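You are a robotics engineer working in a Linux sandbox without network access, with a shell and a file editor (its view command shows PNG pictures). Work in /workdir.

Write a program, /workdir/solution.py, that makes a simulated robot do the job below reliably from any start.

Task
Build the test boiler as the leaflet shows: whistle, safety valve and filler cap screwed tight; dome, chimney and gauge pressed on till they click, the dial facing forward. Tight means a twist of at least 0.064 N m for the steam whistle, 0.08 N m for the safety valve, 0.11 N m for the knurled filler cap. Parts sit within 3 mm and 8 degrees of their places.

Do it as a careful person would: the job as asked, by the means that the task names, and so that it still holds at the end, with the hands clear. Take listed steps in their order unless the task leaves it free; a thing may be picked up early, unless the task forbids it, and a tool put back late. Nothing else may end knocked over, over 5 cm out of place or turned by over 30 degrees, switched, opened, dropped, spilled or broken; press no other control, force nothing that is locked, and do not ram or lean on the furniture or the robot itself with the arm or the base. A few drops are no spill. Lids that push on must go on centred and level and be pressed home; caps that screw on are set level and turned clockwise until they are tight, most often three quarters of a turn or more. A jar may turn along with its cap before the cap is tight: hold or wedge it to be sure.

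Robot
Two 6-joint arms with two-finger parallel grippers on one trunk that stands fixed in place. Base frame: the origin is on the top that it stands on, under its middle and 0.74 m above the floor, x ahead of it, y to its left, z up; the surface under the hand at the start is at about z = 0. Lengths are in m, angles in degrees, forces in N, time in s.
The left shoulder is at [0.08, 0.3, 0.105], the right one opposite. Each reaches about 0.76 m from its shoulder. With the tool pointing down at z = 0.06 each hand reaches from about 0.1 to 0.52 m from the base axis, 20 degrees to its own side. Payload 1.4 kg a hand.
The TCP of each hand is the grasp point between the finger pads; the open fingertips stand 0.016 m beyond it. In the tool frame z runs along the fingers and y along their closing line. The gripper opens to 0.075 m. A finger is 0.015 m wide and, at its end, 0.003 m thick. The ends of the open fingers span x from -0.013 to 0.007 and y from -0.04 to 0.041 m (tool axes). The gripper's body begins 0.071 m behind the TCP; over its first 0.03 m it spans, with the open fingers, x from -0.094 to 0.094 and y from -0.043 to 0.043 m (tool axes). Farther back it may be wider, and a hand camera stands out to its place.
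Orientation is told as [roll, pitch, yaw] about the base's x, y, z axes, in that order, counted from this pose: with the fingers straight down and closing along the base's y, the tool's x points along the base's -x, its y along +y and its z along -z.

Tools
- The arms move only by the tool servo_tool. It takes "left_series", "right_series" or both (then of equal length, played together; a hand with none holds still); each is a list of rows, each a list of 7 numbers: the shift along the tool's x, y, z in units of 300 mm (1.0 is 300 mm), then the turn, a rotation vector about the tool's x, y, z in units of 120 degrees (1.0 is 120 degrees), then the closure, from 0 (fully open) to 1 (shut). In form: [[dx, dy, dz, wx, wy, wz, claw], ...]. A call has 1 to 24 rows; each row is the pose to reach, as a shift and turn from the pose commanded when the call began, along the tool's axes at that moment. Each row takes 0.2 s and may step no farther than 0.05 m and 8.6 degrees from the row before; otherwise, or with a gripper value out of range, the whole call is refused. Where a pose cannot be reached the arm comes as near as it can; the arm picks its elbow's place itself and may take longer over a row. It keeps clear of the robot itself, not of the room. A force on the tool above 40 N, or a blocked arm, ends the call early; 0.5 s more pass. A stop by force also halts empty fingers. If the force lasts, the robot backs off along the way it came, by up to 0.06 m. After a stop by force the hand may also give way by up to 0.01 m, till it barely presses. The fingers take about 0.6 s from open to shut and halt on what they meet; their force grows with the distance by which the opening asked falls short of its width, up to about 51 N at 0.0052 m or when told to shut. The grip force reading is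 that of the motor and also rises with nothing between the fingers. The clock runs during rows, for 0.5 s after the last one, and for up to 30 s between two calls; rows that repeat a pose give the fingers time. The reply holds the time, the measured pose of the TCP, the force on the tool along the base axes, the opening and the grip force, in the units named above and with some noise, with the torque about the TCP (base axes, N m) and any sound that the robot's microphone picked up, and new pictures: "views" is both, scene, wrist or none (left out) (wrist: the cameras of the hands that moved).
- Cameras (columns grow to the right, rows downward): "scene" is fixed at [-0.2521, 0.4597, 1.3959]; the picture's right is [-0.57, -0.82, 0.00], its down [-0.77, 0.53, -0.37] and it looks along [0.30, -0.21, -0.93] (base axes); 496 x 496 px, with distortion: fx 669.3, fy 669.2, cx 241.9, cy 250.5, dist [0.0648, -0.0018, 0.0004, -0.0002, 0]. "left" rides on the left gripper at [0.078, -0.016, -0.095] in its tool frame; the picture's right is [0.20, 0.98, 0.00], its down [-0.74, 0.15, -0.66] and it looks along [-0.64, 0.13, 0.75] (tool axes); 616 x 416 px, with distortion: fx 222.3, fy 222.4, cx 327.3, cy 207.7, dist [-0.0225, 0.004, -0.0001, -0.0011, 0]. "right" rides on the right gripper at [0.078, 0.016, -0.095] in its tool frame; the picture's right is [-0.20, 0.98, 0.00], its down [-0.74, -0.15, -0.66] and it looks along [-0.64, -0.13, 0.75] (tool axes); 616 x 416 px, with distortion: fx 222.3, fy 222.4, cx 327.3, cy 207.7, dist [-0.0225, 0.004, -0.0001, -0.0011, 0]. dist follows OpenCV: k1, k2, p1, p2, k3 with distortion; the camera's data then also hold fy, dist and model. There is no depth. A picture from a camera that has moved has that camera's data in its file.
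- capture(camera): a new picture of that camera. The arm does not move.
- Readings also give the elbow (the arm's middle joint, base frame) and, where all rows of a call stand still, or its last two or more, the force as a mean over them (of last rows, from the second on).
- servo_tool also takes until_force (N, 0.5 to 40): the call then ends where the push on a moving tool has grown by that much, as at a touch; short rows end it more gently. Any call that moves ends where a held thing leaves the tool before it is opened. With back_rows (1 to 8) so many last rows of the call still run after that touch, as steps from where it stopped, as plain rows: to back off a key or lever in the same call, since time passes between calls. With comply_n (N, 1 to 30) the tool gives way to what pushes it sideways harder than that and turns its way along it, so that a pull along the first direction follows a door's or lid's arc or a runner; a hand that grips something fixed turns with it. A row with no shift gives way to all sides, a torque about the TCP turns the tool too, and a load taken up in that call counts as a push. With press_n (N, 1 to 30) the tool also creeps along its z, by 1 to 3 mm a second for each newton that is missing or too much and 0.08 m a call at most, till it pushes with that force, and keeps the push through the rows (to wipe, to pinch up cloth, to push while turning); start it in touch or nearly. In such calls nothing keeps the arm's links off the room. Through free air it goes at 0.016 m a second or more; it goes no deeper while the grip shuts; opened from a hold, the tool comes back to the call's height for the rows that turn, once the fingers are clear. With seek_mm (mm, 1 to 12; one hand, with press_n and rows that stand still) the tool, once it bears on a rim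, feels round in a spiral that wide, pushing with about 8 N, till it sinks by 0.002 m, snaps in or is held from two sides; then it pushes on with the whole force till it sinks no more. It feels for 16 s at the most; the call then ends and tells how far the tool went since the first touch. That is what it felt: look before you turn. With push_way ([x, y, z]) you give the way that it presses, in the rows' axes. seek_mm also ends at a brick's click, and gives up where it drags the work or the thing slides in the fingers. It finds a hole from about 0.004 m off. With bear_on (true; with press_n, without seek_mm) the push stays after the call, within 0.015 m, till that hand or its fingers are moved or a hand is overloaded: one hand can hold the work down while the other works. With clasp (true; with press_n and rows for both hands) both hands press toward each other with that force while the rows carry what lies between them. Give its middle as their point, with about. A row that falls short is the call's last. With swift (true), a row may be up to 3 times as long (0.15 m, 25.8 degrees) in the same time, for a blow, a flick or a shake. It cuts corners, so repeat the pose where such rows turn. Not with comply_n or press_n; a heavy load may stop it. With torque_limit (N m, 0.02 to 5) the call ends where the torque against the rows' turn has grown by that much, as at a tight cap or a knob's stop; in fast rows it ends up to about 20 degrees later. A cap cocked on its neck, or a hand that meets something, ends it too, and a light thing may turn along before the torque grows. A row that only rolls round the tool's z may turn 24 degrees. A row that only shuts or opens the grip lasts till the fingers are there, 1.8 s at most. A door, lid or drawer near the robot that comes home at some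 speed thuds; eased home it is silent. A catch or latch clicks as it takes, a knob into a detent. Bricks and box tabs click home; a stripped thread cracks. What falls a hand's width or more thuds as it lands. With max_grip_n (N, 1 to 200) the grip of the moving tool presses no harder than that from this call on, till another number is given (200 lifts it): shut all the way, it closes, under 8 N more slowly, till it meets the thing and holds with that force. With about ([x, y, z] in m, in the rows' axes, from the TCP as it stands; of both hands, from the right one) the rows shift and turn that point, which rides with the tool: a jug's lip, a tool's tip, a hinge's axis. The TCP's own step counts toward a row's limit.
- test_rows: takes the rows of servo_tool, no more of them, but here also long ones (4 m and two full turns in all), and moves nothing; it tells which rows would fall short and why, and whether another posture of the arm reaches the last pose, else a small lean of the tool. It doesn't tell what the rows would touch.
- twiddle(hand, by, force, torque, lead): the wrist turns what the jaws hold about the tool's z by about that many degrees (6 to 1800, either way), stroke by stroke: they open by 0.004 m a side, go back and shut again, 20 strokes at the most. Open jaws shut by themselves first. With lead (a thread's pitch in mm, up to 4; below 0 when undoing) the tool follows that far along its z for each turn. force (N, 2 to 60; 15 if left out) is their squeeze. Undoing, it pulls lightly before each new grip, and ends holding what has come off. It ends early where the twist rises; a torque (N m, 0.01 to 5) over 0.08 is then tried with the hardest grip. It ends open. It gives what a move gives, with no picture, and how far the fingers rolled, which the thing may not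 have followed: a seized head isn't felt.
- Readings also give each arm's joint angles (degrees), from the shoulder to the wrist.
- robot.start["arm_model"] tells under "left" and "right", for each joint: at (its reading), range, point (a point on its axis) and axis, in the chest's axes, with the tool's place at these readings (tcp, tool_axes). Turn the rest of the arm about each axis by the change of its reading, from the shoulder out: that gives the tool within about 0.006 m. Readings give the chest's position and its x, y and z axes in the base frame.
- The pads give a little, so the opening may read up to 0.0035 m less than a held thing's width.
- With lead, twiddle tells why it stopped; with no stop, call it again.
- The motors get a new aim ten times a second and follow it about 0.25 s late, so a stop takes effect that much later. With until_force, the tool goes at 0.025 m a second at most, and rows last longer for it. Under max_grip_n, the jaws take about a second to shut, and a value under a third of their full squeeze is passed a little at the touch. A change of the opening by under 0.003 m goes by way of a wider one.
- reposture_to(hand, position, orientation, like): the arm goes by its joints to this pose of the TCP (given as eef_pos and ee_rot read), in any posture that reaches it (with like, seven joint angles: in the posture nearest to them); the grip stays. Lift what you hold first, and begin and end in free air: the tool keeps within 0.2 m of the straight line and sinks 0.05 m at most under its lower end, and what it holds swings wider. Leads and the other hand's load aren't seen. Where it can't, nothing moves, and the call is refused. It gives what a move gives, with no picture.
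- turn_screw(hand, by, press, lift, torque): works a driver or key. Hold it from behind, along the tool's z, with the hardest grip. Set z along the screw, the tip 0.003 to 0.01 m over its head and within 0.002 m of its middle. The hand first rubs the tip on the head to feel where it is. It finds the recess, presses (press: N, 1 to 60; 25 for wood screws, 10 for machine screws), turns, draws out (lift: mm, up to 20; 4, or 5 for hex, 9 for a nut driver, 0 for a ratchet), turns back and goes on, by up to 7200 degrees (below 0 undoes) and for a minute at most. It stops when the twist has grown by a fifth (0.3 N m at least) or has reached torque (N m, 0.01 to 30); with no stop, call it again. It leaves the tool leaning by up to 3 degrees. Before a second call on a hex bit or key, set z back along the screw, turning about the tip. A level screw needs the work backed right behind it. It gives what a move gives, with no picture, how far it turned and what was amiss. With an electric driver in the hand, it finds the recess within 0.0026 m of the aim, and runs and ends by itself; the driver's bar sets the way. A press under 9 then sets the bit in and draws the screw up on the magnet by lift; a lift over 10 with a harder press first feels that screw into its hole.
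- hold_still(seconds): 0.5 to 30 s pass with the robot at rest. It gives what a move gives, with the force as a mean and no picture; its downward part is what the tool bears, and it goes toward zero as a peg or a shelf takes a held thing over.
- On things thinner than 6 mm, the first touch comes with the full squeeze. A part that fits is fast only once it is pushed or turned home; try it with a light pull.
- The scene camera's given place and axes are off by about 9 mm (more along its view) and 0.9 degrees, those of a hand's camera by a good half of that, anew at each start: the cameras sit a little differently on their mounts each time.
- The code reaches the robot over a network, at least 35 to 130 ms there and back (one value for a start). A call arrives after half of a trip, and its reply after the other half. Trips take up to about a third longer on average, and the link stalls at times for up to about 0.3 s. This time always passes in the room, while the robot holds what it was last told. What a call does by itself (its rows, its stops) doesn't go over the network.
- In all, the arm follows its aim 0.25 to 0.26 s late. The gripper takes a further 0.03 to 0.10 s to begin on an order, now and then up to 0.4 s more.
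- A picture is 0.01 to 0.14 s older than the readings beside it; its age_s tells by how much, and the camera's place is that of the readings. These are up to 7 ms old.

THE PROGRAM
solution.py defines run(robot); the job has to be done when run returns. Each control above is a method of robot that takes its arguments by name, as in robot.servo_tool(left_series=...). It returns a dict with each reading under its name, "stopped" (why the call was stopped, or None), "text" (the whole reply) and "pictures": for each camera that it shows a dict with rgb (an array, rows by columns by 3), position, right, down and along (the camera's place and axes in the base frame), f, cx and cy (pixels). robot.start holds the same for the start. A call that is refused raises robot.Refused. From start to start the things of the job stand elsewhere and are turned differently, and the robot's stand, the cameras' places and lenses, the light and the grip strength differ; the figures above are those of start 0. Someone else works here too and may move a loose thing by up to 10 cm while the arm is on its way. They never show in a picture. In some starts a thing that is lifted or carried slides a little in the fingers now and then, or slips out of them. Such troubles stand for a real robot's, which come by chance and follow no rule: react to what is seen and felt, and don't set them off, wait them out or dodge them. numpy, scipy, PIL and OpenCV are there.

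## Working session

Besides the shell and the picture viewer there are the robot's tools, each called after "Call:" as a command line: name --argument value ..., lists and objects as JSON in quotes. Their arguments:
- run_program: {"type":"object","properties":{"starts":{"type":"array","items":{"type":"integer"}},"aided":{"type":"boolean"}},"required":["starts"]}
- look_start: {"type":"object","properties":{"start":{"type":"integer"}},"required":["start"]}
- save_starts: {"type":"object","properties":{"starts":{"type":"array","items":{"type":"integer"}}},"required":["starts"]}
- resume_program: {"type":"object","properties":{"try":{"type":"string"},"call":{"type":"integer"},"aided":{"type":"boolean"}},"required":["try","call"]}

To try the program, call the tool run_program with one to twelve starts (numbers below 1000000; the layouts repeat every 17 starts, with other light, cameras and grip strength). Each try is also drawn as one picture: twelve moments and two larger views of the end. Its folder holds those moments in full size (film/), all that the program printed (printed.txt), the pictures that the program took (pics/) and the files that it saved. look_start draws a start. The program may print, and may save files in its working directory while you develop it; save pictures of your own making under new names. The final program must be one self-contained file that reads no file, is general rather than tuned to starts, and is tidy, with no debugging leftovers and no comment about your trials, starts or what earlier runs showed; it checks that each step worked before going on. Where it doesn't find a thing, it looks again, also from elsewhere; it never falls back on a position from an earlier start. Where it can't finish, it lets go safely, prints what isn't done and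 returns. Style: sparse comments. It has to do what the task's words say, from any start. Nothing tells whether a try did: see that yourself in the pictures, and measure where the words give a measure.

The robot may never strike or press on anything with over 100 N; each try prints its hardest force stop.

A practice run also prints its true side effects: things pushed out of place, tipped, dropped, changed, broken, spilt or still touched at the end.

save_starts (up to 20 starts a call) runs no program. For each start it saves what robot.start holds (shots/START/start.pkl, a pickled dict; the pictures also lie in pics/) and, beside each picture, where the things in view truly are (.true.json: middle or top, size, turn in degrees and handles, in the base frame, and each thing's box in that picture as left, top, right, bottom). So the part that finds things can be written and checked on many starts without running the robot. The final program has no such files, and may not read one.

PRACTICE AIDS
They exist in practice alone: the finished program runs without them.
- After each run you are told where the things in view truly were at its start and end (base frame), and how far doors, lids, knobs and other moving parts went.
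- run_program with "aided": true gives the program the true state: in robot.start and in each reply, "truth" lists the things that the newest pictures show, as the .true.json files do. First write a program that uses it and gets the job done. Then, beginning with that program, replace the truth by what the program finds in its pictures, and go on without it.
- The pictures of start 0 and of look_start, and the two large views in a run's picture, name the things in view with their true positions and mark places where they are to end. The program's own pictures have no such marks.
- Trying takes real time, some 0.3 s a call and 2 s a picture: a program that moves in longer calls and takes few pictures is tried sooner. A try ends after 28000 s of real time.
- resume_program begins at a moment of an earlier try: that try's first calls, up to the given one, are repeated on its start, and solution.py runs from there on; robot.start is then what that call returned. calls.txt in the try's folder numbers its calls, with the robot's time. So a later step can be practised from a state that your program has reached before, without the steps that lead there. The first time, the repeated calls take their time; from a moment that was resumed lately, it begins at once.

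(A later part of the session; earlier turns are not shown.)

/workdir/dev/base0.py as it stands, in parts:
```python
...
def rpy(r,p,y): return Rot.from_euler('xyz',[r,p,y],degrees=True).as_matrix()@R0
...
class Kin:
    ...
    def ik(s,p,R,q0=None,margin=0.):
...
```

```bash
cd /workdir; for f in fitlib f1 f3 f6 f7 f8 f9 mont dry; do echo "#### $f"; cat dev/$f.py; done
```

```text
#### fitlib
import sys; sys.path.insert(0,'/workdir/dev')
from vis0 import *; import pickle
from mont import *
def crude_mask(hand):
    m=np.zeros((416,616),np.uint8)
    polys=[[(243,150),(255,150),(255,180),(225,360),(135,390),(55,298)],[(385,176),(398,176),(460,255),(530,362),(500,416),(370,416),(375,300)],[(130,355),(310,330),(500,330),(500,416),(130,416)]]
    for p in polys:
        p=np.array(p)
        if hand=='right': p=np.c_[648-p[:,0],p[:,1]+5]
        cv2.fillPoly(m,[p.astype(np.int32)],1)
    return cv2.dilate(m,np.ones((15,15),np.uint8))>0
def overlay(pic,items,s=3,gamma=.7,mask=None,crop=True,pad=12):
    im=cv2.resize((255*(pic.rgb[...,::-1]/255.)**gamma).astype(np.uint8),None,fx=s,fy=s,interpolation=cv2.INTER_CUBIC); allp=[]
    for k,(m,T) in enumerate(items):
        i,px,n,mats=outline(pic,m,T,[o for j,o in enumerate(items) if j!=k],mask,gap=2.5); allp.append(px)
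        for p in ((px+.5)*s-.5).round().astype(int): im[max(p[1],0):p[1]+1+(s>3),max(p[0],0):p[0]+1+(s>3)]=(0,255,0)
    allp=np.vstack(allp)
    if crop and len(allp):
        lo=np.maximum(allp.min(0)-pad,0).astype(int)*s; hi=(allp.max(0)+pad).astype(int)*s; im=im[lo[1]:hi[1],lo[0]:hi[0]]
    return im
def locate(pic,model,T,ground,mask,half=.1):
    C=np.eye(4)
    tries=grid(0,0,span(.01,.01),span(half,.008),span(half,.008),span(.04,.02))@T
    sc=sweep(pic,model,T,tries,2.,ground,mask=mask); T=tries[sc.argmax()]
    return refine(pic,model,T,[.01]*3+[.05]*3,frame=pose(p=model.X.mean(0)),ground=ground,mask=mask,sigmas=(4,3,2,1.5,1,.8))
class P(dict):
    __getattr__=dict.__getitem__
def shape_fit(build,p0,views,free=None,sigmas=(2,1.5,1,.8,.7,.7),sd=2.,posesd=(.02,.1)):
    """views: list of dict(pic,T,mask,ground)"""
    p=dict(p0); free=list(free or p0); nf=len(free)
    for sigma in sigmas:
        m=Model(build(P(p))); dX=[(Model(build(P({**p,k:p[k]+1e-3})),counts=m.counts).X-m.X)/1e-3 for k in free]
        terms=[]
        for v in views:
            pic,T=v['pic'],v['T']; i,px,n,mats=outline(pic,m,T,v.get('others',()),v['mask'])
            at,w=peaks(pic,px,n,expected(mats,v['ground']),int(2*sigma+2))
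            Jp=np.stack([((pic.project(apply(T@twist(e*1e-5),m.X[i]))-px)*n).sum(1)/1e-5 for e in np.eye(6)],1)
            Js=np.stack([((pic.project(apply(T,m.X[i]+d[i]*1e-2))-px)*n).sum(1)/1e-2 for d in dX],1); terms.append((at,w,Jp,Js))
        N=nf+6*len(views); x=np.zeros(N)
        for it in range(5):
            H=np.diag(np.r_[[1/sd**2]*nf,np.concatenate([v.get('prior',[1/posesd[0]**2]*3+[1/posesd[1]**2]*3) for v in views])]); b=np.zeros(N); b[:nf]=-np.array([p[k]-p0[k] for k in free])/sd**2
            for j,(at,w,Jp,Js) in enumerate(terms):
                ix=np.r_[:nf,nf+6*j:nf+6*j+6]; J=np.c_[Js,Jp]; r,k,hit=pull(at,w,J@x[ix],sigma); k=k*.5
                H[np.ix_(ix,ix)]+=J.T@(J*k[:,None]); b[ix]+=J.T@(k*r); views[j]['score']=hit.mean() if len(hit) else 0
            x=np.linalg.solve(H,b)
        for j,k in enumerate(free): p[k]+=x[j]
        for j,v in enumerate(views): v['T']=v['T']@twist(x[nf+6*j:nf+6*j+6])
    err=np.sqrt(np.diag(np.linalg.inv(H))[:nf])
    print(', '.join('%s=%.2f(%.2f)'%(k,p[k],e) for k,e in zip(free,err)))
    return p
def joint_fit(build,p0,views,poses,free=None,sigmas=(2,1.5,1,.8,.7,.7),sd=2.,quiet=False):
    """views: pic,key,arg,mask,ground[,pre]; poses[key]=dict(T,centre,sd)  model->cam = pre@T"""
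    p=dict(p0); free=list(p0 if free is None else free); nf=len(free); keys=list(poses)
    for sigma in sigmas:
        cache={}; terms=[]
        for v in views:
            a=v.get('arg',())
            if a not in cache:
                m=Model(build(P(p),*a)); cache[a]=m,[(Model(build(P({**p,k:p[k]+1e-3}),*a),counts=m.counts).X-m.X)/1e-3 for k in free]
            m,dX=cache[a]; pic=v['pic']; T=v.get('pre',np.eye(4))@poses[v['key']]['T']; i,px,n,mats=outline(pic,m,T,v.get('others',()),v.get('mask'))
            at,w=peaks(pic,px,n,expected(mats,v['ground']),int(2*sigma+2))
            Jp=np.stack([((pic.project(apply(T@twist(e*1e-5),m.X[i]))-px)*n).sum(1)/1e-5 for e in np.eye(6)],1)
            Js=np.stack([((pic.project(apply(T,m.X[i]+d[i]*1e-2))-px)*n).sum(1)/1e-2 for d in dX],1) if nf else np.zeros((len(i),0)); terms.append((at,w,Jp,Js)); v['T']=T; v['model']=m
        N=nf+6*len(keys); x=np.zeros(N)
        pw=np.concatenate([[1/sd**2]*nf]+[1/np.square(poses[k]['sd']) for k in keys]); x0=[[p[k]-p0[k] for k in free]]
        for k in keys: D=inv(poses[k]['centre'])@poses[k]['T']; x0.append(np.r_[D[:3,3],logm(D[:3,:3])])
        x0=np.concatenate(x0)
        for it in range(5):
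            H=np.diag(pw); b=-pw*x0
            for v,(at,w,Jp,Js) in zip(views,terms):
                j=keys.index(v['key']); ix=np.r_[:nf,nf+6*j:nf+6*j+6]; J=np.c_[Js,Jp]; r,k,hit=pull(at,w,J@x[ix],sigma); k=k*.3/min(sigma,2)**2
                H[np.ix_(ix,ix)]+=J.T@(J*k[:,None]); b[ix]+=J.T@(k*r); v['score']=hit.mean() if len(hit) else 0
            x=np.linalg.solve(H,b)
        for j,k in enumerate(free): p[k]+=x[j]
        for j,k in enumerate(keys): poses[k]['T']=poses[k]['T']@twist(x[nf+6*j:nf+6*j+6])
    err=np.sqrt(np.diag(np.linalg.inv(H))[:nf])
    if not quiet: print(', '.join('%s=%.2f'%(k,p[k])+('(%.1f)'%e if e>.25 else '') for k,e in zip(free,err)))
    return p
R0=np.diag([-1.,1.,-1.])
def read_pose(r,h): return pose(Rot.from_euler('xyz',r[h+'_ee_rot'],degrees=True).as_matrix()@R0,r[h+'_eef_pos'])
def vec(D): return np.r_[D[:3,3]*1e3,np.degrees(logm(D[:3,:3]))]
np.set_printoptions(suppress=True,linewidth=200)
#### f1
from fitlib import *
import time
def firebox(p):
    S=[box('wood',-135,135,-p.pw,p.pw,0,p.zp)]
    for s in(-1,1):
        S+=[box('black',p.c+s*p.ui,p.c+s*p.uo,-p.w,p.w,p.zp,p.zb),box('black',p.c+s*(p.uo-p.lip),p.c+s*p.uo,-p.w,p.w,p.zb,p.zl),
            box('black',p.c-p.ui,p.c+p.ui,s*p.pv,s*p.w2,p.zp,p.zr),box('black',p.c+s*p.pu,p.c+s*(p.pu+p.bar),-p.pv,p.pv,p.zp,p.zr)]
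        S+=[box('black',p.c+s*p.ui,p.c+s*p.uo,t*(p.w-p.lip2),t*p.w,p.zb,p.zl) for t in(-1,1)]
    at=(p.gx,p.gy)
    S+=[cyl('copper',p.pr,p.c+p.uo,p.pe,(p.py,p.pz),axis=0,n=16),cyl('brass',p.r0,p.zp,p.z0,at),cyl('copper',p.r1,p.z0,p.z1,at,n=16),cyl('brass',p.r2,p.z1,p.z2,at),cyl('brass',p.r3,p.z2,p.z3,at),cyl('brass',p.r3,p.z3,p.z4,at,r1=p.r4)]
    return S
p0=dict(pw=52,zp=12,c=-11,ui=52.5,uo=89,w=25.7,w2=25.7,zb=36.6,zl=43.5,lip=3,lip2=3,pv=15.5,zr=16.6,pu=27.8,bar=3,pr=2,pe=125,py=10,pz=20,gx=117,gy=-32.5,r0=9,z0=15,r1=3.5,z1=48,r2=8,z2=52,r3=4,z3=59,z4=60,r4=3)
if __name__=='__main__':
    log=pickle.load(open('runs/005_start0/log.pkl','rb')); log2=pickle.load(open('runs/006_start0/log.pkl','rb'))
    src=[(log[k][0],log[k][3]) for k in (0,1,2,3,4,6,18,19,20,14,15,22)]+[('left',log2[k]['r']) for k in (5,96)]
    m=Model(firebox(P(p0))); F=flat(.185,.195,0,-np.pi/2); views=[]
    for h,r in src:
        pic=Picture(r['pictures'][h]); mask=crude_mask(h); t=time.time()
        T,sc,H,n=locate(pic,m,inv(pic.given)@F,'table',mask)
        views.append(dict(pic=pic,T=T,mask=mask,ground='table',h=h)); D=inv(pic.given)@F@inv(T)
        print(h,round(sc,2),n,(D[:3,3]*1e3).round(1),np.degrees(logm(D[:3,:3])).round(1),round(time.time()-t,2))
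    pickle.dump(views,open('dev/fb_views.pkl','wb'))
    mont([overlay(v['pic'],[(m,v['T'])],mask=v['mask'],s=3)[:520,:900] for v in (views[4],views[5],views[6],views[7])],2,'v/a.png')
#### f3
from fitlib import *
def barrel(p):
    z=p.zc; S=[cyl('copper',p.r,p.xs+p.bw,p.xe,(0,z),axis=0,n=48),cyl('copper',p.r,p.xe,p.xe2,(0,z),axis=0,n=48,r1=p.re),cyl('black',p.rs,p.x0,p.xs,(0,z),axis=0,n=48),box('black',-p.fl,p.fl,-p.fw,p.fw,0,p.fh)]
    S+=[cyl('brass',p.rb,x,x+p.bw,(0,z),axis=0,n=48) for x in(p.xs,p.b1,p.b2,p.b3)]
    for k,(m1,m2) in enumerate([('black','copper'),('brass','brass'),('brass','copper'),('brass','brass'),('brass','brass')]):
        at=(p['s%d'%k],0); r=p['q%d'%k]; t=p['t%d'%k]
        S+=[cyl(m1,p['R%d'%k],z+20,p['h%d'%k],at),cyl(m2,r,p['h%d'%k],t-p.ch,at),cyl(m2,r,t-p.ch,t,at,r1=r-p.ch)]
    return S
p0=dict(zc=37,r=28,rs=28.5,rb=28.4,xs=-69,bw=4,xe=102,xe2=105,re=25,x0=-105,fl=86,fw=22,fh=12,b1=-23,b2=20,b3=63,ch=1,
 s0=-88,s1=-45,s2=-1,s3=42,s4=84,R0=14,R1=9,R2=15,R3=9.5,R4=11,q0=7.5,q1=2.5,q2=10,q3=4,q4=6,h0=68,h1=68,h2=68,h3=68,h4=68,t0=76,t1=76,t2=76,t3=76,t4=76)
if __name__=='__main__':
    log=pickle.load(open('../runs/006_start0/log.pkl','rb'))
    pics=[Picture(log[k]['r']['pictures']['left']) for k in (103,106,109,112,115,118)]
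    B=flat(.207,.495,.004,-np.pi/2); D=twist([.008,.003,.012,.025,.02,0])
    for px,z in (([(303,62),(422,92),(536,122),(639,152),(731,176)],76),([(370,66),(483,96),(594,75),(694,110),(266,30),(769,125)],62)):
        C=inv(B)@pics[0].given@D; d=pics[0].rays((np.array(px)+.5)/1.55-.5)@C[:3,:3].T
        print(((C[:3,3]+d*((z/1e3-C[2,3])/d[:,2])[:,None])*1e3).round(1)[:,:2].tolist())
#### f6
from fitlib import *
import glob
def fingers(p,gap):
    S=[]
    for s in(-1,1):
        rings=[np.array([[p['b%d'%k],s*(gap/2+p['i%d'%k]),p['z%d'%k]],[p['f%d'%k],s*(gap/2+p['i%d'%k]),p['z%d'%k]],[p['f%d'%k],s*(gap/2+p['o%d'%k]),p['z%d'%k]],[p['b%d'%k],s*(gap/2+p['o%d'%k]),p['z%d'%k]]]) for k in range(4)]
        S+=[('finger',a,b) for a,b in zip(rings,rings[1:])]
    return S
p0=dict(z0=16,f0=6,b0=-4,i0=0,o0=2.5,z1=-8,f1=7,b1=-21,i1=0.3,o1=8,z2=-52,f2=8,b2=-48,i2=4,o2=25,z3=-64,f3=8,b3=-52,i3=5,o3=26)
mask=np.zeros((416,616),bool); mask[305:]=True
if __name__=='__main__':
    log=pickle.load(open('../runs/008_start0/log.pkl','rb'))
    F=[l['r'] for l in log if l['tag']=='fingers' and l['r']['pictures']]
    views=[];poses={}
    def add(r,h,key,gap):
        pic=Picture(r['pictures'][h]); M=inv(pic.given)@read_pose(r,h)
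        if key not in poses:
            m=Model(fingers(P(p0),gap)); tries=M@grid(span(.012,.002),span(.012,.002),span(.012,.002),0,0,0)
            T=tries[sweep(pic,m,M,tries,2.,'table',mask=mask).argmax()]
            poses[key]=dict(T=T,centre=M,sd=[.003]*3+[.006]*3)
        views.append(dict(pic=pic,key=key,arg=(gap,),mask=mask,ground='table'))
    for r in F[:6]: add(r,'right',(0,'right'),r['right_finger_gap']*1e3)
    for i in list(range(0,32))+[33]:
        d=pickle.load(open(f'../shots/{i}/start.pkl','rb'))
        for h in('left','right'): add(d,h,(i,h),75.)
    p=joint_fit(fingers,p0,views,poses,[k for k in p0 if k not in('z3','z0','i0')],sigmas=(4,3,3,2,2,1.5,1.5,1,1,.8,.7),sd=4)
    for h in('left','right'):
        E=np.array([vec(inv(v['T'])@v['centre']) for k,v in poses.items() if k[1]==h]); print(h,E.mean(0).round(2),E.std(0).round(2),E[0].round(2))
    print(np.round([v['score'] for v in views],2))
    pickle.dump((p,poses),open('fing_fit.pkl','wb'))
    mont([overlay(v['pic'],[(v['model'],v['T'])],mask=mask,s=4,gamma=.5)[:420] for v in (views[2],views[6])],2,'../v/a.png',.62)
#### f7
from f1 import *
import base0
p,_=pickle.load(open('fb_fit.pkl','rb')); p.update(lip=3,lip2=3,zl=42.8)
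def fb2(p): return [s for k,s in enumerate(firebox(p)) if k!=13]
m=Model(fb2(P(p))); F=flat(.185,.195,0,-np.pi/2)
_,poses=pickle.load(open('fing_fit.pkl','rb'))
d=pickle.load(open('../shots/0/start.pkl','rb')); kin=base0.Kin(d,'left')
out=[]
for run in ('008','006'):
  log=pickle.load(open(f'../runs/{run}_start0/log.pkl','rb'))
  for l in log:
    r=l['r']
    if l['h']!='left' or not r['pictures'] or l['tag'] in('view','side'): continue
    pic=Picture(r['pictures']['left']); mask=crude_mask('left'); TC=poses[0,'left']['T']
    T,sc,H,n=locate(pic,m,TC@inv(read_pose(r,'left'))@F,'table',mask)
    true=F@inv(T)@TC; rd=read_pose(r,'left'); q=np.radians(np.array(r['left_joint angles'])[kin.idx])
    e=np.r_[true[:3,3]-rd[:3,3],logm(true[:3,:3]@rd[:3,:3].T)]; J=kin.fk(q,True)[2]
    print(l['tag'][:4],round(sc,2),(e*[1e3,1e3,1e3,57.3,57.3,57.3]).round(1),'dq',np.degrees(np.linalg.solve(J,e)).round(2),'q',np.degrees(q).round(),'lag',np.degrees(q-l['qc']).round(1))
    out.append((q,l['qc'],rd,true,H,T))
pickle.dump(out,open('err0.pkl','wb'))
#### f8
from fitlib import *
import base0
d=pickle.load(open('../shots/0/start.pkl','rb')); kin=base0.Kin(d,'left')
out=pickle.load(open('err0.pkl','rb')); out=out[:22]+out[22::3]
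def feats(q,qc):
    p,R,J=kin.fk(q,True); F={}
    F['off']=J*.03
    F['base']=np.vstack([np.eye(3),np.zeros((3,3))])*.01
    F['brot']=np.vstack([np.cross(np.eye(3)[:2],p-kin.pt[0]).T,np.eye(3)[:,:2]])*.01
    F['tool']=np.block([[R*.01,np.zeros((3,3))],[np.zeros((3,3)),R*.02]])
    F['gain']=J*(q-np.radians([0,0,110,75,90,0]))*.03
    F['ecc']=np.c_[J*np.sin(q),J*np.cos(q)]*.03
    F['ecc2']=np.c_[J*np.sin(2*q),J*np.cos(2*q)]*.01
    F['play']=J*np.clip((q-qc)/np.radians(.5),-1,1)*.004
    pw=p-R[:,2]*.15-R[:,0]*.044
    tq=np.array([J[2,k]+J[3:,k]@np.cross(pw-p,[0,0,1]) for k in range(6)])
    F['grav']=J*tq*.1
    return F
W=np.array([1/.0004]*3+[1/.002]*3)
Y=[np.r_[t[:3,3]-rd[:3,3],logm(t[:3,:3]@rd[:3,:3].T)] for q,qc,rd,t,H,T in out]; FF=[feats(o[0],o[1]) for o in out]
for keys in (['off'],['off','base'],['off','tool'],['off','gain'],['off','grav'],['off','ecc'],['off','base','play'],['off','gain','play'],['off','gain','grav','play'],['off','base','grav','play'],['off','ecc','grav','play'],['off','ecc','ecc2','grav','play'],['off','base','tool','grav','play'],list(FF[0])):
    A=np.array([np.hstack([F[k] for k in keys])*W[:,None] for F in FF]); y=np.array(Y)*W; n=A.shape[2]
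    fit=lambda ix: np.linalg.solve(np.einsum('nij,nik->jk',A[ix],A[ix])+np.eye(n),np.einsum('nij,ni->j',A[ix],y[ix]))
    x=fit(np.arange(len(A))); res=(y-A@x)/W
    loo=np.array([(y[i]-A[i]@fit([j for j in range(len(A)) if j//2!=i//2]))/W for i in range(22)])
    s=np.array([1e3]*3+[57.3]*3); print('+'.join(keys),(res.std(0)*s).round(2),(np.sqrt((loo**2).mean(0))*s).round(2))
    if keys in(['off','gain','grav','play'],['off','base','grav','play']): print(x.round(2))
#### f9
from fitlib import *
H6=np.pi/6
def hexa(af,z0,z1): return cyl('brass',af/2/np.cos(H6),z0,z1,n=6,phase=0)
def parts(p):
    return dict(
    whistle=[hexa(p.wa,0,p.wh),cyl('brass',p.wn,p.wh,p.wz1,n=16),cyl('steel',p.wr,p.wz1,p.wz2),cyl('steel',p.wr,p.wz2,p.wz3,r1=p.wr2)],
    valve=[hexa(p.va,0,p.vh),cyl('brass',p.vr1,p.vh,p.vz1),cyl('black',p.vr2,p.vz1,p.vz2,n=16),cyl('red',p.vr3,p.vz2,p.vz3)],
    cap=[hexa(p.ca,0,p.ch),cyl('brass',p.cr,p.ch,p.cz)],
    dome=[cyl('brass',p.dr,0,p.dz0),cyl('brass',p.dr,p.dz0,p.dz1,r1=p.dr1),cyl('brass',p.dr1,p.dz1,p.dz2,r1=p.dr2)],
    chimney=[cyl('black',p.kr0,0,p.kz0),cyl('black',p.kr0,p.kz0,p.kz00,r1=p.kr1),cyl('black',p.kr1,p.kz00,p.kz1),cyl('copper',p.kr2,p.kz1,p.kz2,r1=p.kr3),cyl('black',p.kr4,p.kz2,p.kz2+.02)],
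    gauge=[hexa(p.ga,0,p.gh),cyl('brass',3,p.gh,p.gz-p.gr+1,n=12),cyl('brass',p.gr,p.gy0,p.gy1,(p.gz,0),axis=1),cyl('white',p.gr2,p.gy0-p.gd,p.gy0,(p.gz,0),axis=1)])
AT=dict(whistle=(-66,-38),valve=(0,-38),cap=(66,-38),dome=(-66,38),chimney=(0,38),gauge=(66,38))
def tray(p):
    S=[box('tray',-110,110,-85,85,0,4)]
    for s in(-1,1): S+=[box('tray',-110,110,s*85,s*(85-p.tw),4,p.th),box('tray',s*110,s*(110-p.tw),-85+p.tw,85-p.tw,4,p.th)]
    for k,v in parts(p).items(): S+=[(m,a+[*AT[k],4],b+[*AT[k],4]) for m,a,b in v]
    return S
p0=dict(tw=2,th=13,wa=14,wh=11,wn=3,wz1=16,wr=5.5,wz2=36,wz3=39,wr2=3,va=16,vh=11,vr1=6,vz1=17,vr2=3.5,vz2=27,vr3=6.5,vz3=32,ca=19,ch=11,cr=11,cz=19,dr=15,dz0=18,dz1=24,dr1=12.5,dz2=28,dr2=7,
 kr0=13,kz0=3,kz00=7,kr1=10.5,kz1=65,kr2=12,kz2=72,kr3=14,kr4=8,ga=15.6,gh=10,gz=29,gr=16,gy0=-6,gy1=6,gr2=14.5,gd=.5)
if __name__=='__main__':
    log=pickle.load(open('../runs/005_start0/log.pkl','rb')); _,fp=pickle.load(open('fing_fit.pkl','rb'))
    m=Model(tray(P(p0))); F=flat(.174,-.09,0,np.radians(-95)); views=[]; poses={}
    for k in (14,15,16,17):
        r=log[k][3]; pic=Picture(r['pictures']['right']); mask=crude_mask('right'); T0=fp[0,'right']['T']@inv(read_pose(r,'right'))@F
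        T,sc,H,n=locate(pic,m,T0,'table',mask); views.append(dict(pic=pic,key=k,mask=mask,ground='table')); poses[k]=dict(T=T,centre=T,sd=[.01]*3+[.05]*3)
    p=joint_fit(tray,p0,views,poses,[k for k in p0 if k not in('wn','wz3','vz3','cz','dz2','kz2')],sigmas=(3,2,2,1.5,1.5,1,1,.8,.7,.7),sd=2)
    print([round(v['score'],2) for v in views]); pickle.dump(p,open('parts_fit.pkl','wb'))
    o=lambda v,a: overlay(v['pic'],[(v['model'],v['T'])],mask=v['mask'],s=4,crop=False)[a[2]*4:a[3]*4,a[0]*4:a[1]*4]
    mont([o(views[1],(170,470,25,145)),o(views[2],(170,470,50,180))],1,'../v/a.png')
#### mont
import cv2,numpy as np
def mont(ims,cols,out,scale=1,labels=None):
    ims=[cv2.resize(i,None,fx=scale,fy=scale,interpolation=cv2.INTER_CUBIC if scale>1 else cv2.INTER_AREA) if scale!=1 else i.copy() for i in ims]
    H=max(i.shape[0] for i in ims); W=max(i.shape[1] for i in ims); rows=-(-len(ims)//cols)
    M=np.zeros((H*rows,W*cols,3),np.uint8)
    for k,i in enumerate(ims):
        y,x=k//cols*H,k%cols*W; M[y:y+i.shape[0],x:x+i.shape[1]]=i
        cv2.putText(M,str(labels[k] if labels else k),(x+3,y+14),0,.5,(255,255,0),1)
    cv2.imwrite(out,M)
def zoom(rgb,x0,x1,y0,y1,s=3,gamma=1.,grid=20):
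    im=(255*(rgb[y0:y1,x0:x1,::-1]/255.)**gamma).astype(np.uint8)
    im=cv2.resize(im,None,fx=s,fy=s,interpolation=cv2.INTER_CUBIC)
    if grid:
      for x in range(-(-x0//grid)*grid,x1,grid):
        cv2.putText(im,str(x),(int((x-x0+.5)*s)-10,im.shape[0]-3),0,.35,(0,255,255))
        for y in range(-(-y0//grid)*grid,y1,grid): cv2.circle(im,(int((x-x0+.5)*s),int((y-y0+.5)*s)),1,(0,255,0),-1)
      for y in range(-(-y0//grid)*grid,y1,grid): cv2.putText(im,str(y),(0,int((y-y0+.5)*s)+4),0,.35,(0,255,255))
    return im
#### dry
# ideal robot stub: checks that an experiment's moves are reachable
import sys,pickle,copy,os,numpy as np
ns={}; exec(open('/workdir/solution.py').read(),ns)
class Rb:
    def __init__(s):
        s.start=pickle.load(open('/workdir/shots/%s/start.pkl'%sys.argv[1],'rb')); s.r=copy.deepcopy(s.start); s.k={h:ns['Kin'](s.start,h) for h in('left','right')}
    def servo_tool(s,**kw):
        for h in s.k:
            if h+'_series' in kw:
                r=s.r; p=np.array(r[h+'_eef_pos']); R=ns['rpy'](*r[h+'_ee_rot']); row=np.array(kw[h+'_series'][-1])
                p=p+R@row[:3]*.3; R=R@ns['rv'](np.radians(row[3:6]*120)); q=np.array(r[h+'_joint angles'],float); q[s.k[h].idx]=np.degrees(s.k[h].ik(p,R,np.radians(q[s.k[h].idx]))[0])
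                r[h+'_eef_pos']=p; r[h+'_ee_rot']=ns['to_rpy'](R); r[h+'_joint angles']=q
        return dict(s.r)
os.chdir('/tmp'); ns['run'](Rb()); print('dry ok')
```

View /workdir/start0/pics/000_scene.png

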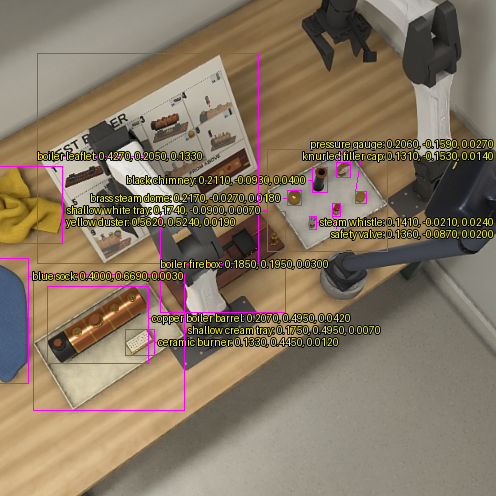

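View /workdir/start0/pics/000_left.png

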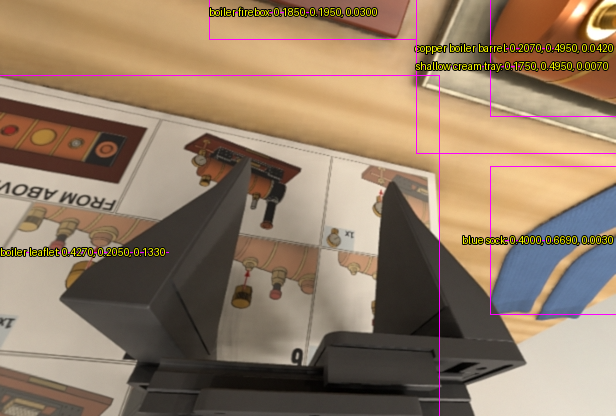

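```bash
cd /workdir; df -h . | tail -1; rm -f dev/fb_views.pkl; ls runs/008_start0 runs/008_start0/pics | head -30; head -5 runs/008_start0/calls.txt | cut -c1-300; cat runs/008_start0/pics/$(ls runs/008_start0/pics | grep json | sed -n 8p) | tr -d ' \n' | cut -c1-700; echo; cd dev; python3 -c "
from fitlib import *
for f in ('fb_fit','br_fit','fing_fit'):
    p=pickle.load(open(f+'.pkl','rb'))[0]; print(f,' '.join('%s=%.2f'%kv for kv in p.items()))
    if f!='fing_fit': pickle.dump((p,None),open(f+'.pkl','wb'))
print(' '.join('%s=%.2f'%kv for kv in pickle.load(open('parts_fit.pkl','rb')).items()))
d=pickle.load(open('../shots/0/start.pkl','rb'))
print(d['arm_model']['left']); print(d.keys()); print({k:v for k,v in d['pictures']['left'].items() if k!='rgb'})
"; cat ../shots/0/pics/*scene.true.json 2>/dev/null | tr -d ' \n' | cut -c1-2600
```

```text
/dev/vda        252G  2.0G   80G   3% /
runs/008_start0:
calls.txt
film
film.png
log.pkl
pics
printed.txt
solution.py

runs/008_start0/pics:
000_left.json
000_left.png
000_right.json
000_right.png
000_scene.json
000_scene.png
004_right.json
004_right.png
006_right.json
006_right.png
007_right.json
007_right.png
008_right.json
008_right.png
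010_right.json
010_right.png
011_right.json
011_right.png
012_right.json
012_right.png
1 1.0 s servo_tool
2 2.5 s servo_tool
3 3.9 s servo_tool
4 5.7 s servo_tool
5 7.7 s servo_tool
{"position":[0.2709,-0.2796,0.1462],"right":[0.2117,0.9768,-0.0325],"down":[0.8571,-0.1695,0.4865],"along":[0.4697,-0.1309,-0.8731],"f":222.3,"cx":327.3,"cy":207.7,"fy":222.4,"dist":[-0.0225,0.004,-0.0001,-0.0011,0],"model":"radial","age_s":0.1}

fb_fit pw=51.78 zp=12.00 c=-10.40 ui=52.79 uo=89.56 w=25.97 w2=25.99 zb=36.12 zl=42.63 lip=-0.03 lip2=-0.03 pv=15.93 zr=16.53 pu=27.94 bar=3.17 pr=0.81 pe=130.25 py=9.69 pz=16.52 gx=118.98 gy=-30.25 r0=9.01 z0=15.50 r1=3.22 z1=47.03 r2=8.01 z2=52.07 r3=3.55 z3=58.66 z4=60.00 r4=2.27
br_fit zc=37.00 r=28.44 rs=28.31 rb=28.77 xs=-67.39 bw=4.05 xe=106.45 xe2=105.00 re=31.09 x0=-105.00 fl=86.00 fw=22.00 fh=12.00 b1=-24.46 b2=20.61 b3=65.90 ch=1.00 s0=-87.46 s1=-44.87 s2=0.05 s3=45.16 s4=88.47 R0=13.96 R1=9.60 R2=15.27 R3=9.67 R4=9.76 q0=8.10 q1=2.93 q2=10.63 q3=3.98 q4=4.97 h0=68.49 h1=68.07 h2=68.24 h3=68.40 h4=68.48 t0=77.07 t1=76.49 t2=77.02 t3=76.61 t4=76.91
fing_fit z0=16.00 f0=5.36 b0=-5.67 i0=0.00 o0=3.00 z1=-10.87 f1=6.19 b1=-28.49 i1=0.61 o1=6.95 z2=-53.86 f2=6.27 b2=-67.30 i2=3.54 o2=24.53 z3=-64.00 f3=11.29 b3=-52.01 i3=3.24 o3=21.64
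tw=2.69 th=12.28 wa=13.95 wh=10.20 wn=3.00 wz1=14.47 wr=5.94 wz2=35.78 wz3=39.00 wr2=3.07 va=15.54 vh=10.70 vr1=7.18 vz1=16.21 vr2=4.77 vz2=27.96 vr3=7.01 vz3=32.00 ca=18.24 ch=9.56 cr=10.66 cz=19.00 dr=14.77 dz0=17.42 dz1=22.46 dr1=13.11 dz2=28.00 dr2=6.97 kr0=13.92 kz0=0.86 kz00=3.87 kr1=10.76 kz1=63.98 kr2=11.10 kz2=72.00 kr3=13.90 kr4=8.04 ga=15.51 gh=10.22 gz=29.38 gr=15.26 gy0=-6.70 gy1=5.43 gr2=14.77 gd=-0.22
{'at': [0.8, 4.09, 0.0, 102.19, 73.72, 88.9, 1.28], 'range': [[-148.0, 173.0], [-88.0, 118.0], [0.0, 0.0], [2.0, 175.0], [-88.0, 88.0], [2.0, 178.0], [-118.0, 118.0]], 'point': [[0.06, 0.3, -0.0409], [0.08, 0.2997, 0.0], [0.08, 0.2997, 0.0], [0.0988, 0.2994, 0.2634], [0.3508, 0.2959, 0.2523], [0.3903, 0.2954, 0.1783], [0.3508, 0.2953, 0.143]], 'axis': [[0.0, 0.0, -1.0], [0.0139, 0.9999, 0.0], [0.0, 0.0, 0.0], [0.0139, 0.9999, 0.0], [0.0139, 0.9999, 0.0], [0.9999, -0.0139, 0.0001], [0.0001, 0.0192, 0.9998]], 'slides': [False, False, False, False, False, False, False], 'tcp': [0.3068, 0.2924, 0.0121], 'tool_axes': [[-1.0, -0.0084, 0.0003], [-0.0084, 0.9998, -0.0192], [-0.0001, -0.0192, -0.9998]]}
dict_keys(['stopped', 'text', 'time_s', 'left_eef_pos', 'left_ee_rot', 'left_wrist_force', 'left_moment', 'left_finger_gap', 'left_grip_force', 'left_joint angles', 'left_elbow', 'right_eef_pos', 'right_ee_rot', 'right_wrist_force', 'right_moment', 'right_finger_gap', 'right_grip_force', 'right_joint angles', 'right_elbow', 'chest position', 'chest axes', 'pictures', 'arm_model'])
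{'position': array([0.2291, 0.2769, 0.2118]), 'right': array([-0.2115,  0.9772, -0.0185]), 'down': array([0.7373, 0.172 , 0.6533]), 'along': array([ 0.6415,  0.1245, -0.7569]), 'f': 222.3, 'cx': 327.3, 'cy': 207.7, 'fy': 222.4, 'dist': array([-0.0225,  0.004 , -0.0001, -0.0011,  0.    ]), 'model': 'radial', 'age_s': 0.103}
{"time_s":0.0,"things":[{"name":"ceramicburner","centre":[0.133,0.445,0.012],"size":[0.054,0.03,0.016],"yaw":-90.0,"tilt":0,"foot_top_z":[0.004,0.02],"box":[125,329,154,355]},{"name":"copperboilerbarrel","centre":[0.207,0.495,0.042],"size":[0.21,0.057,0.076],"yaw":-90.0,"tilt":0,"foot_top_z":[0.004,0.08],"box":[47,286,148,363]},{"name":"steamwhistle","centre":[0.141,-0.021,0.024],"size":[0.014,0.016,0.039],"yaw":-95.0,"tilt":0,"foot_top_z":[0.004,0.043],"box":[309,216,316,229]},{"name":"safetyvalve","centre":[0.136,-0.087,0.02],"size":[0.016,0.018,0.032],"yaw":-95.0,"tilt":0,"foot_top_z":[0.004,0.036],"box":[332,203,340,216]},{"name":"knurledfillercap","centre":[0.131,-0.153,0.014],"size":[0.022,0.022,0.019],"yaw":-95.0,"tilt":0,"foot_top_z":[0.004,0.023],"box":[355,191,366,203]},{"name":"brasssteamdome","centre":[0.217,-0.027,0.018],"size":[0.03,0.03,0.028],"yaw":-95.0,"tilt":0,"foot_top_z":[0.004,0.032],"box":[287,190,301,205]},{"name":"blackchimney","centre":[0.211,-0.093,0.04],"size":[0.028,0.028,0.072],"yaw":-95.0,"tilt":0,"foot_top_z":[0.004,0.076],"box":[312,167,327,192]},{"name":"pressuregauge","centre":[0.206,-0.159,0.027],"size":[0.032,0.018,0.045],"yaw":-95.0,"tilt":0,"foot_top_z":[0.004,0.049],"box":[336,162,350,177]},{"name":"boilerleaflet","centre":[0.427,0.205,0.133],"size":[0.42,0.193,0.265],"yaw":-90.0,"tilt":0,"foot_top_z":[0.0,0.265],"box":[37,53,258,263]},{"name":"boilerfirebox","centre":[0.185,0.195,0.03],"size":[0.27,0.104,0.06],"yaw":-90.0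,"tilt":0,"foot_top_z":[0.0,0.06],"box":[160,211,285,312]},{"name":"shallowcreamtray","centre":[0.175,0.495,0.007],"size":[0.27,0.17,0.013],"yaw":-90.0,"tilt":0,"foot_top_z":[0.0,0.013],"box":[33,274,184,410]},{"name":"shallowwhitetray","centre":[0.174,-0.09,0.007],"size":[0.22,0.17,0.013],"yaw":-95.0,"tilt":0,"foot_top_z":[0.0,0.013],"box":[267,149,387,251]},{"name":"yellowduster","centre":[0.562,0.524,0.019],"corners":[[0.485,0.549,0.007],[0.496,0.428,0.013],[0.647,0.46,0.019],[0.603,0.625,0.015]],"top_z":0.056,"own_corners":[[0.654,0.587,0.015],[0.647,0.48,0.003],[0.454,0.465,0.005],[0.603,0.625,0.015]],"lies_open":0.3,"box":[-14,166,62,243]},{"name":"bluesock","centre":[0.4,0.669,0.003],"corners":[[0.223,0.717,0.006],[0.233,0.66,0.005],[0.594,0.684,0.003],[0.557,0.75,0.006]],"top_z":0.01,"own_corners":[[0.219,0.713,0.006],[0.394,0.585,0.002],[0.594,0.684,0.003],[0.557,0.75,0.006]],"lies_open":1.0,"neck":[0.372,0.681,0.002],"box":[-15,258,28,383]}]}
```

```bash
cd /workdir/dev; cat > reach.py <<'E'
from base0 import *
for st,h,fy in ((0,'left',.195),(5,'right',-.205)):
    d=pickle.load(open(f'../shots/{st}/start.pkl','rb')); k=Kin(d,h); print(h,k.pt[0])
    for nm,x,y in [('chim',.185,fy+.097),('whis',.185,fy+.054),('dome',.185,fy+.01),('valve',.185,fy-.034),('cap',.185,fy-.076),('gauge',.155,fy-.119),('barrel',.207,fy+.3),('burner',.133,fy+.25),('farfit',.131,fy-.348),('farfit',.206,fy-.354)]:
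        out=[]
        for yaw in range(-120,121,30):
            zs=[z for z in np.arange(.01,.24,.005) if k.ik(np.array([x,y,z]),rpy(0,0,yaw),margin=2.5)[1]<1e-3]
            out.append('%3d-%3d'%(zs[0]*1e3,zs[-1]*1e3) if zs else '   -   ')
        print('%-7s'%nm,' '.join(out))
E
echo "yaw -120..120"; python3 reach.py
```

```text
yaw -120..120
left [0.0602 0.3    0.0642]
chim     10-114  10-129  10-139  10-145  10-150  10-145  10-139  10-129  10-114
whis     10-129  10-145  10-150  10-150  10-150  10-145  10-139  10-124    -   
dome     10-150  10-155  10-159  10-159  10-155  10-150  10-145  10-129    -   
valve    10-159  10-164  10-164  10-164  10-164  10-159  10-150    -       -   
cap      10-164  10-169  10-169  10-169  10-169  10-164  10-159    -       -   
gauge    10-169  10-169  10-169  10-169  10-169  10-164    -       -       -   
barrel     -       -     10-164  10-169  10-169  10-169  10-169  10-169  10-169
burner     -       -     10-134  10-145  10-155  10-159  10-159  10-159  10-155
farfit   10- 45  10- 30  10- 34  10- 54  10- 79  10-104    -       -       -   
farfit   10- 10    -       -       -     10- 39  10- 69    -       -       -   
right [ 0.06   -0.3     0.0642]
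chim       -       -     10-159  10-164  10-169  10-169  10-169  10-169  10-169
whis       -       -     10-155  10-159  10-164  10-164  10-164  10-164  10-159
dome       -     10-134  10-145  10-155  10-159  10-159  10-159  10-159  10-150
valve      -     10-124  10-139  10-150  10-155  10-155  10-150  10-145  10-134
cap      10-109  10-124  10-139  10-145  10-150  10-150  10-145  10-134  10-119
gauge    10-104  10-119  10-129  10-134  10-134  10-129  10-119  10-104  10- 84
barrel     -       -       -     10-124  10-104  10- 89  10- 79  10- 84  10- 94
burner     -       -       -     10-159  10-150  10-145  10-134  10-134  10-139
farfit   10-164  10-164  10-164  10-164  10-169  10-169    -       -       -   
farfit   10-164  10-159  10-159  10-159  10-164  10-164  10-169    -       -   
```

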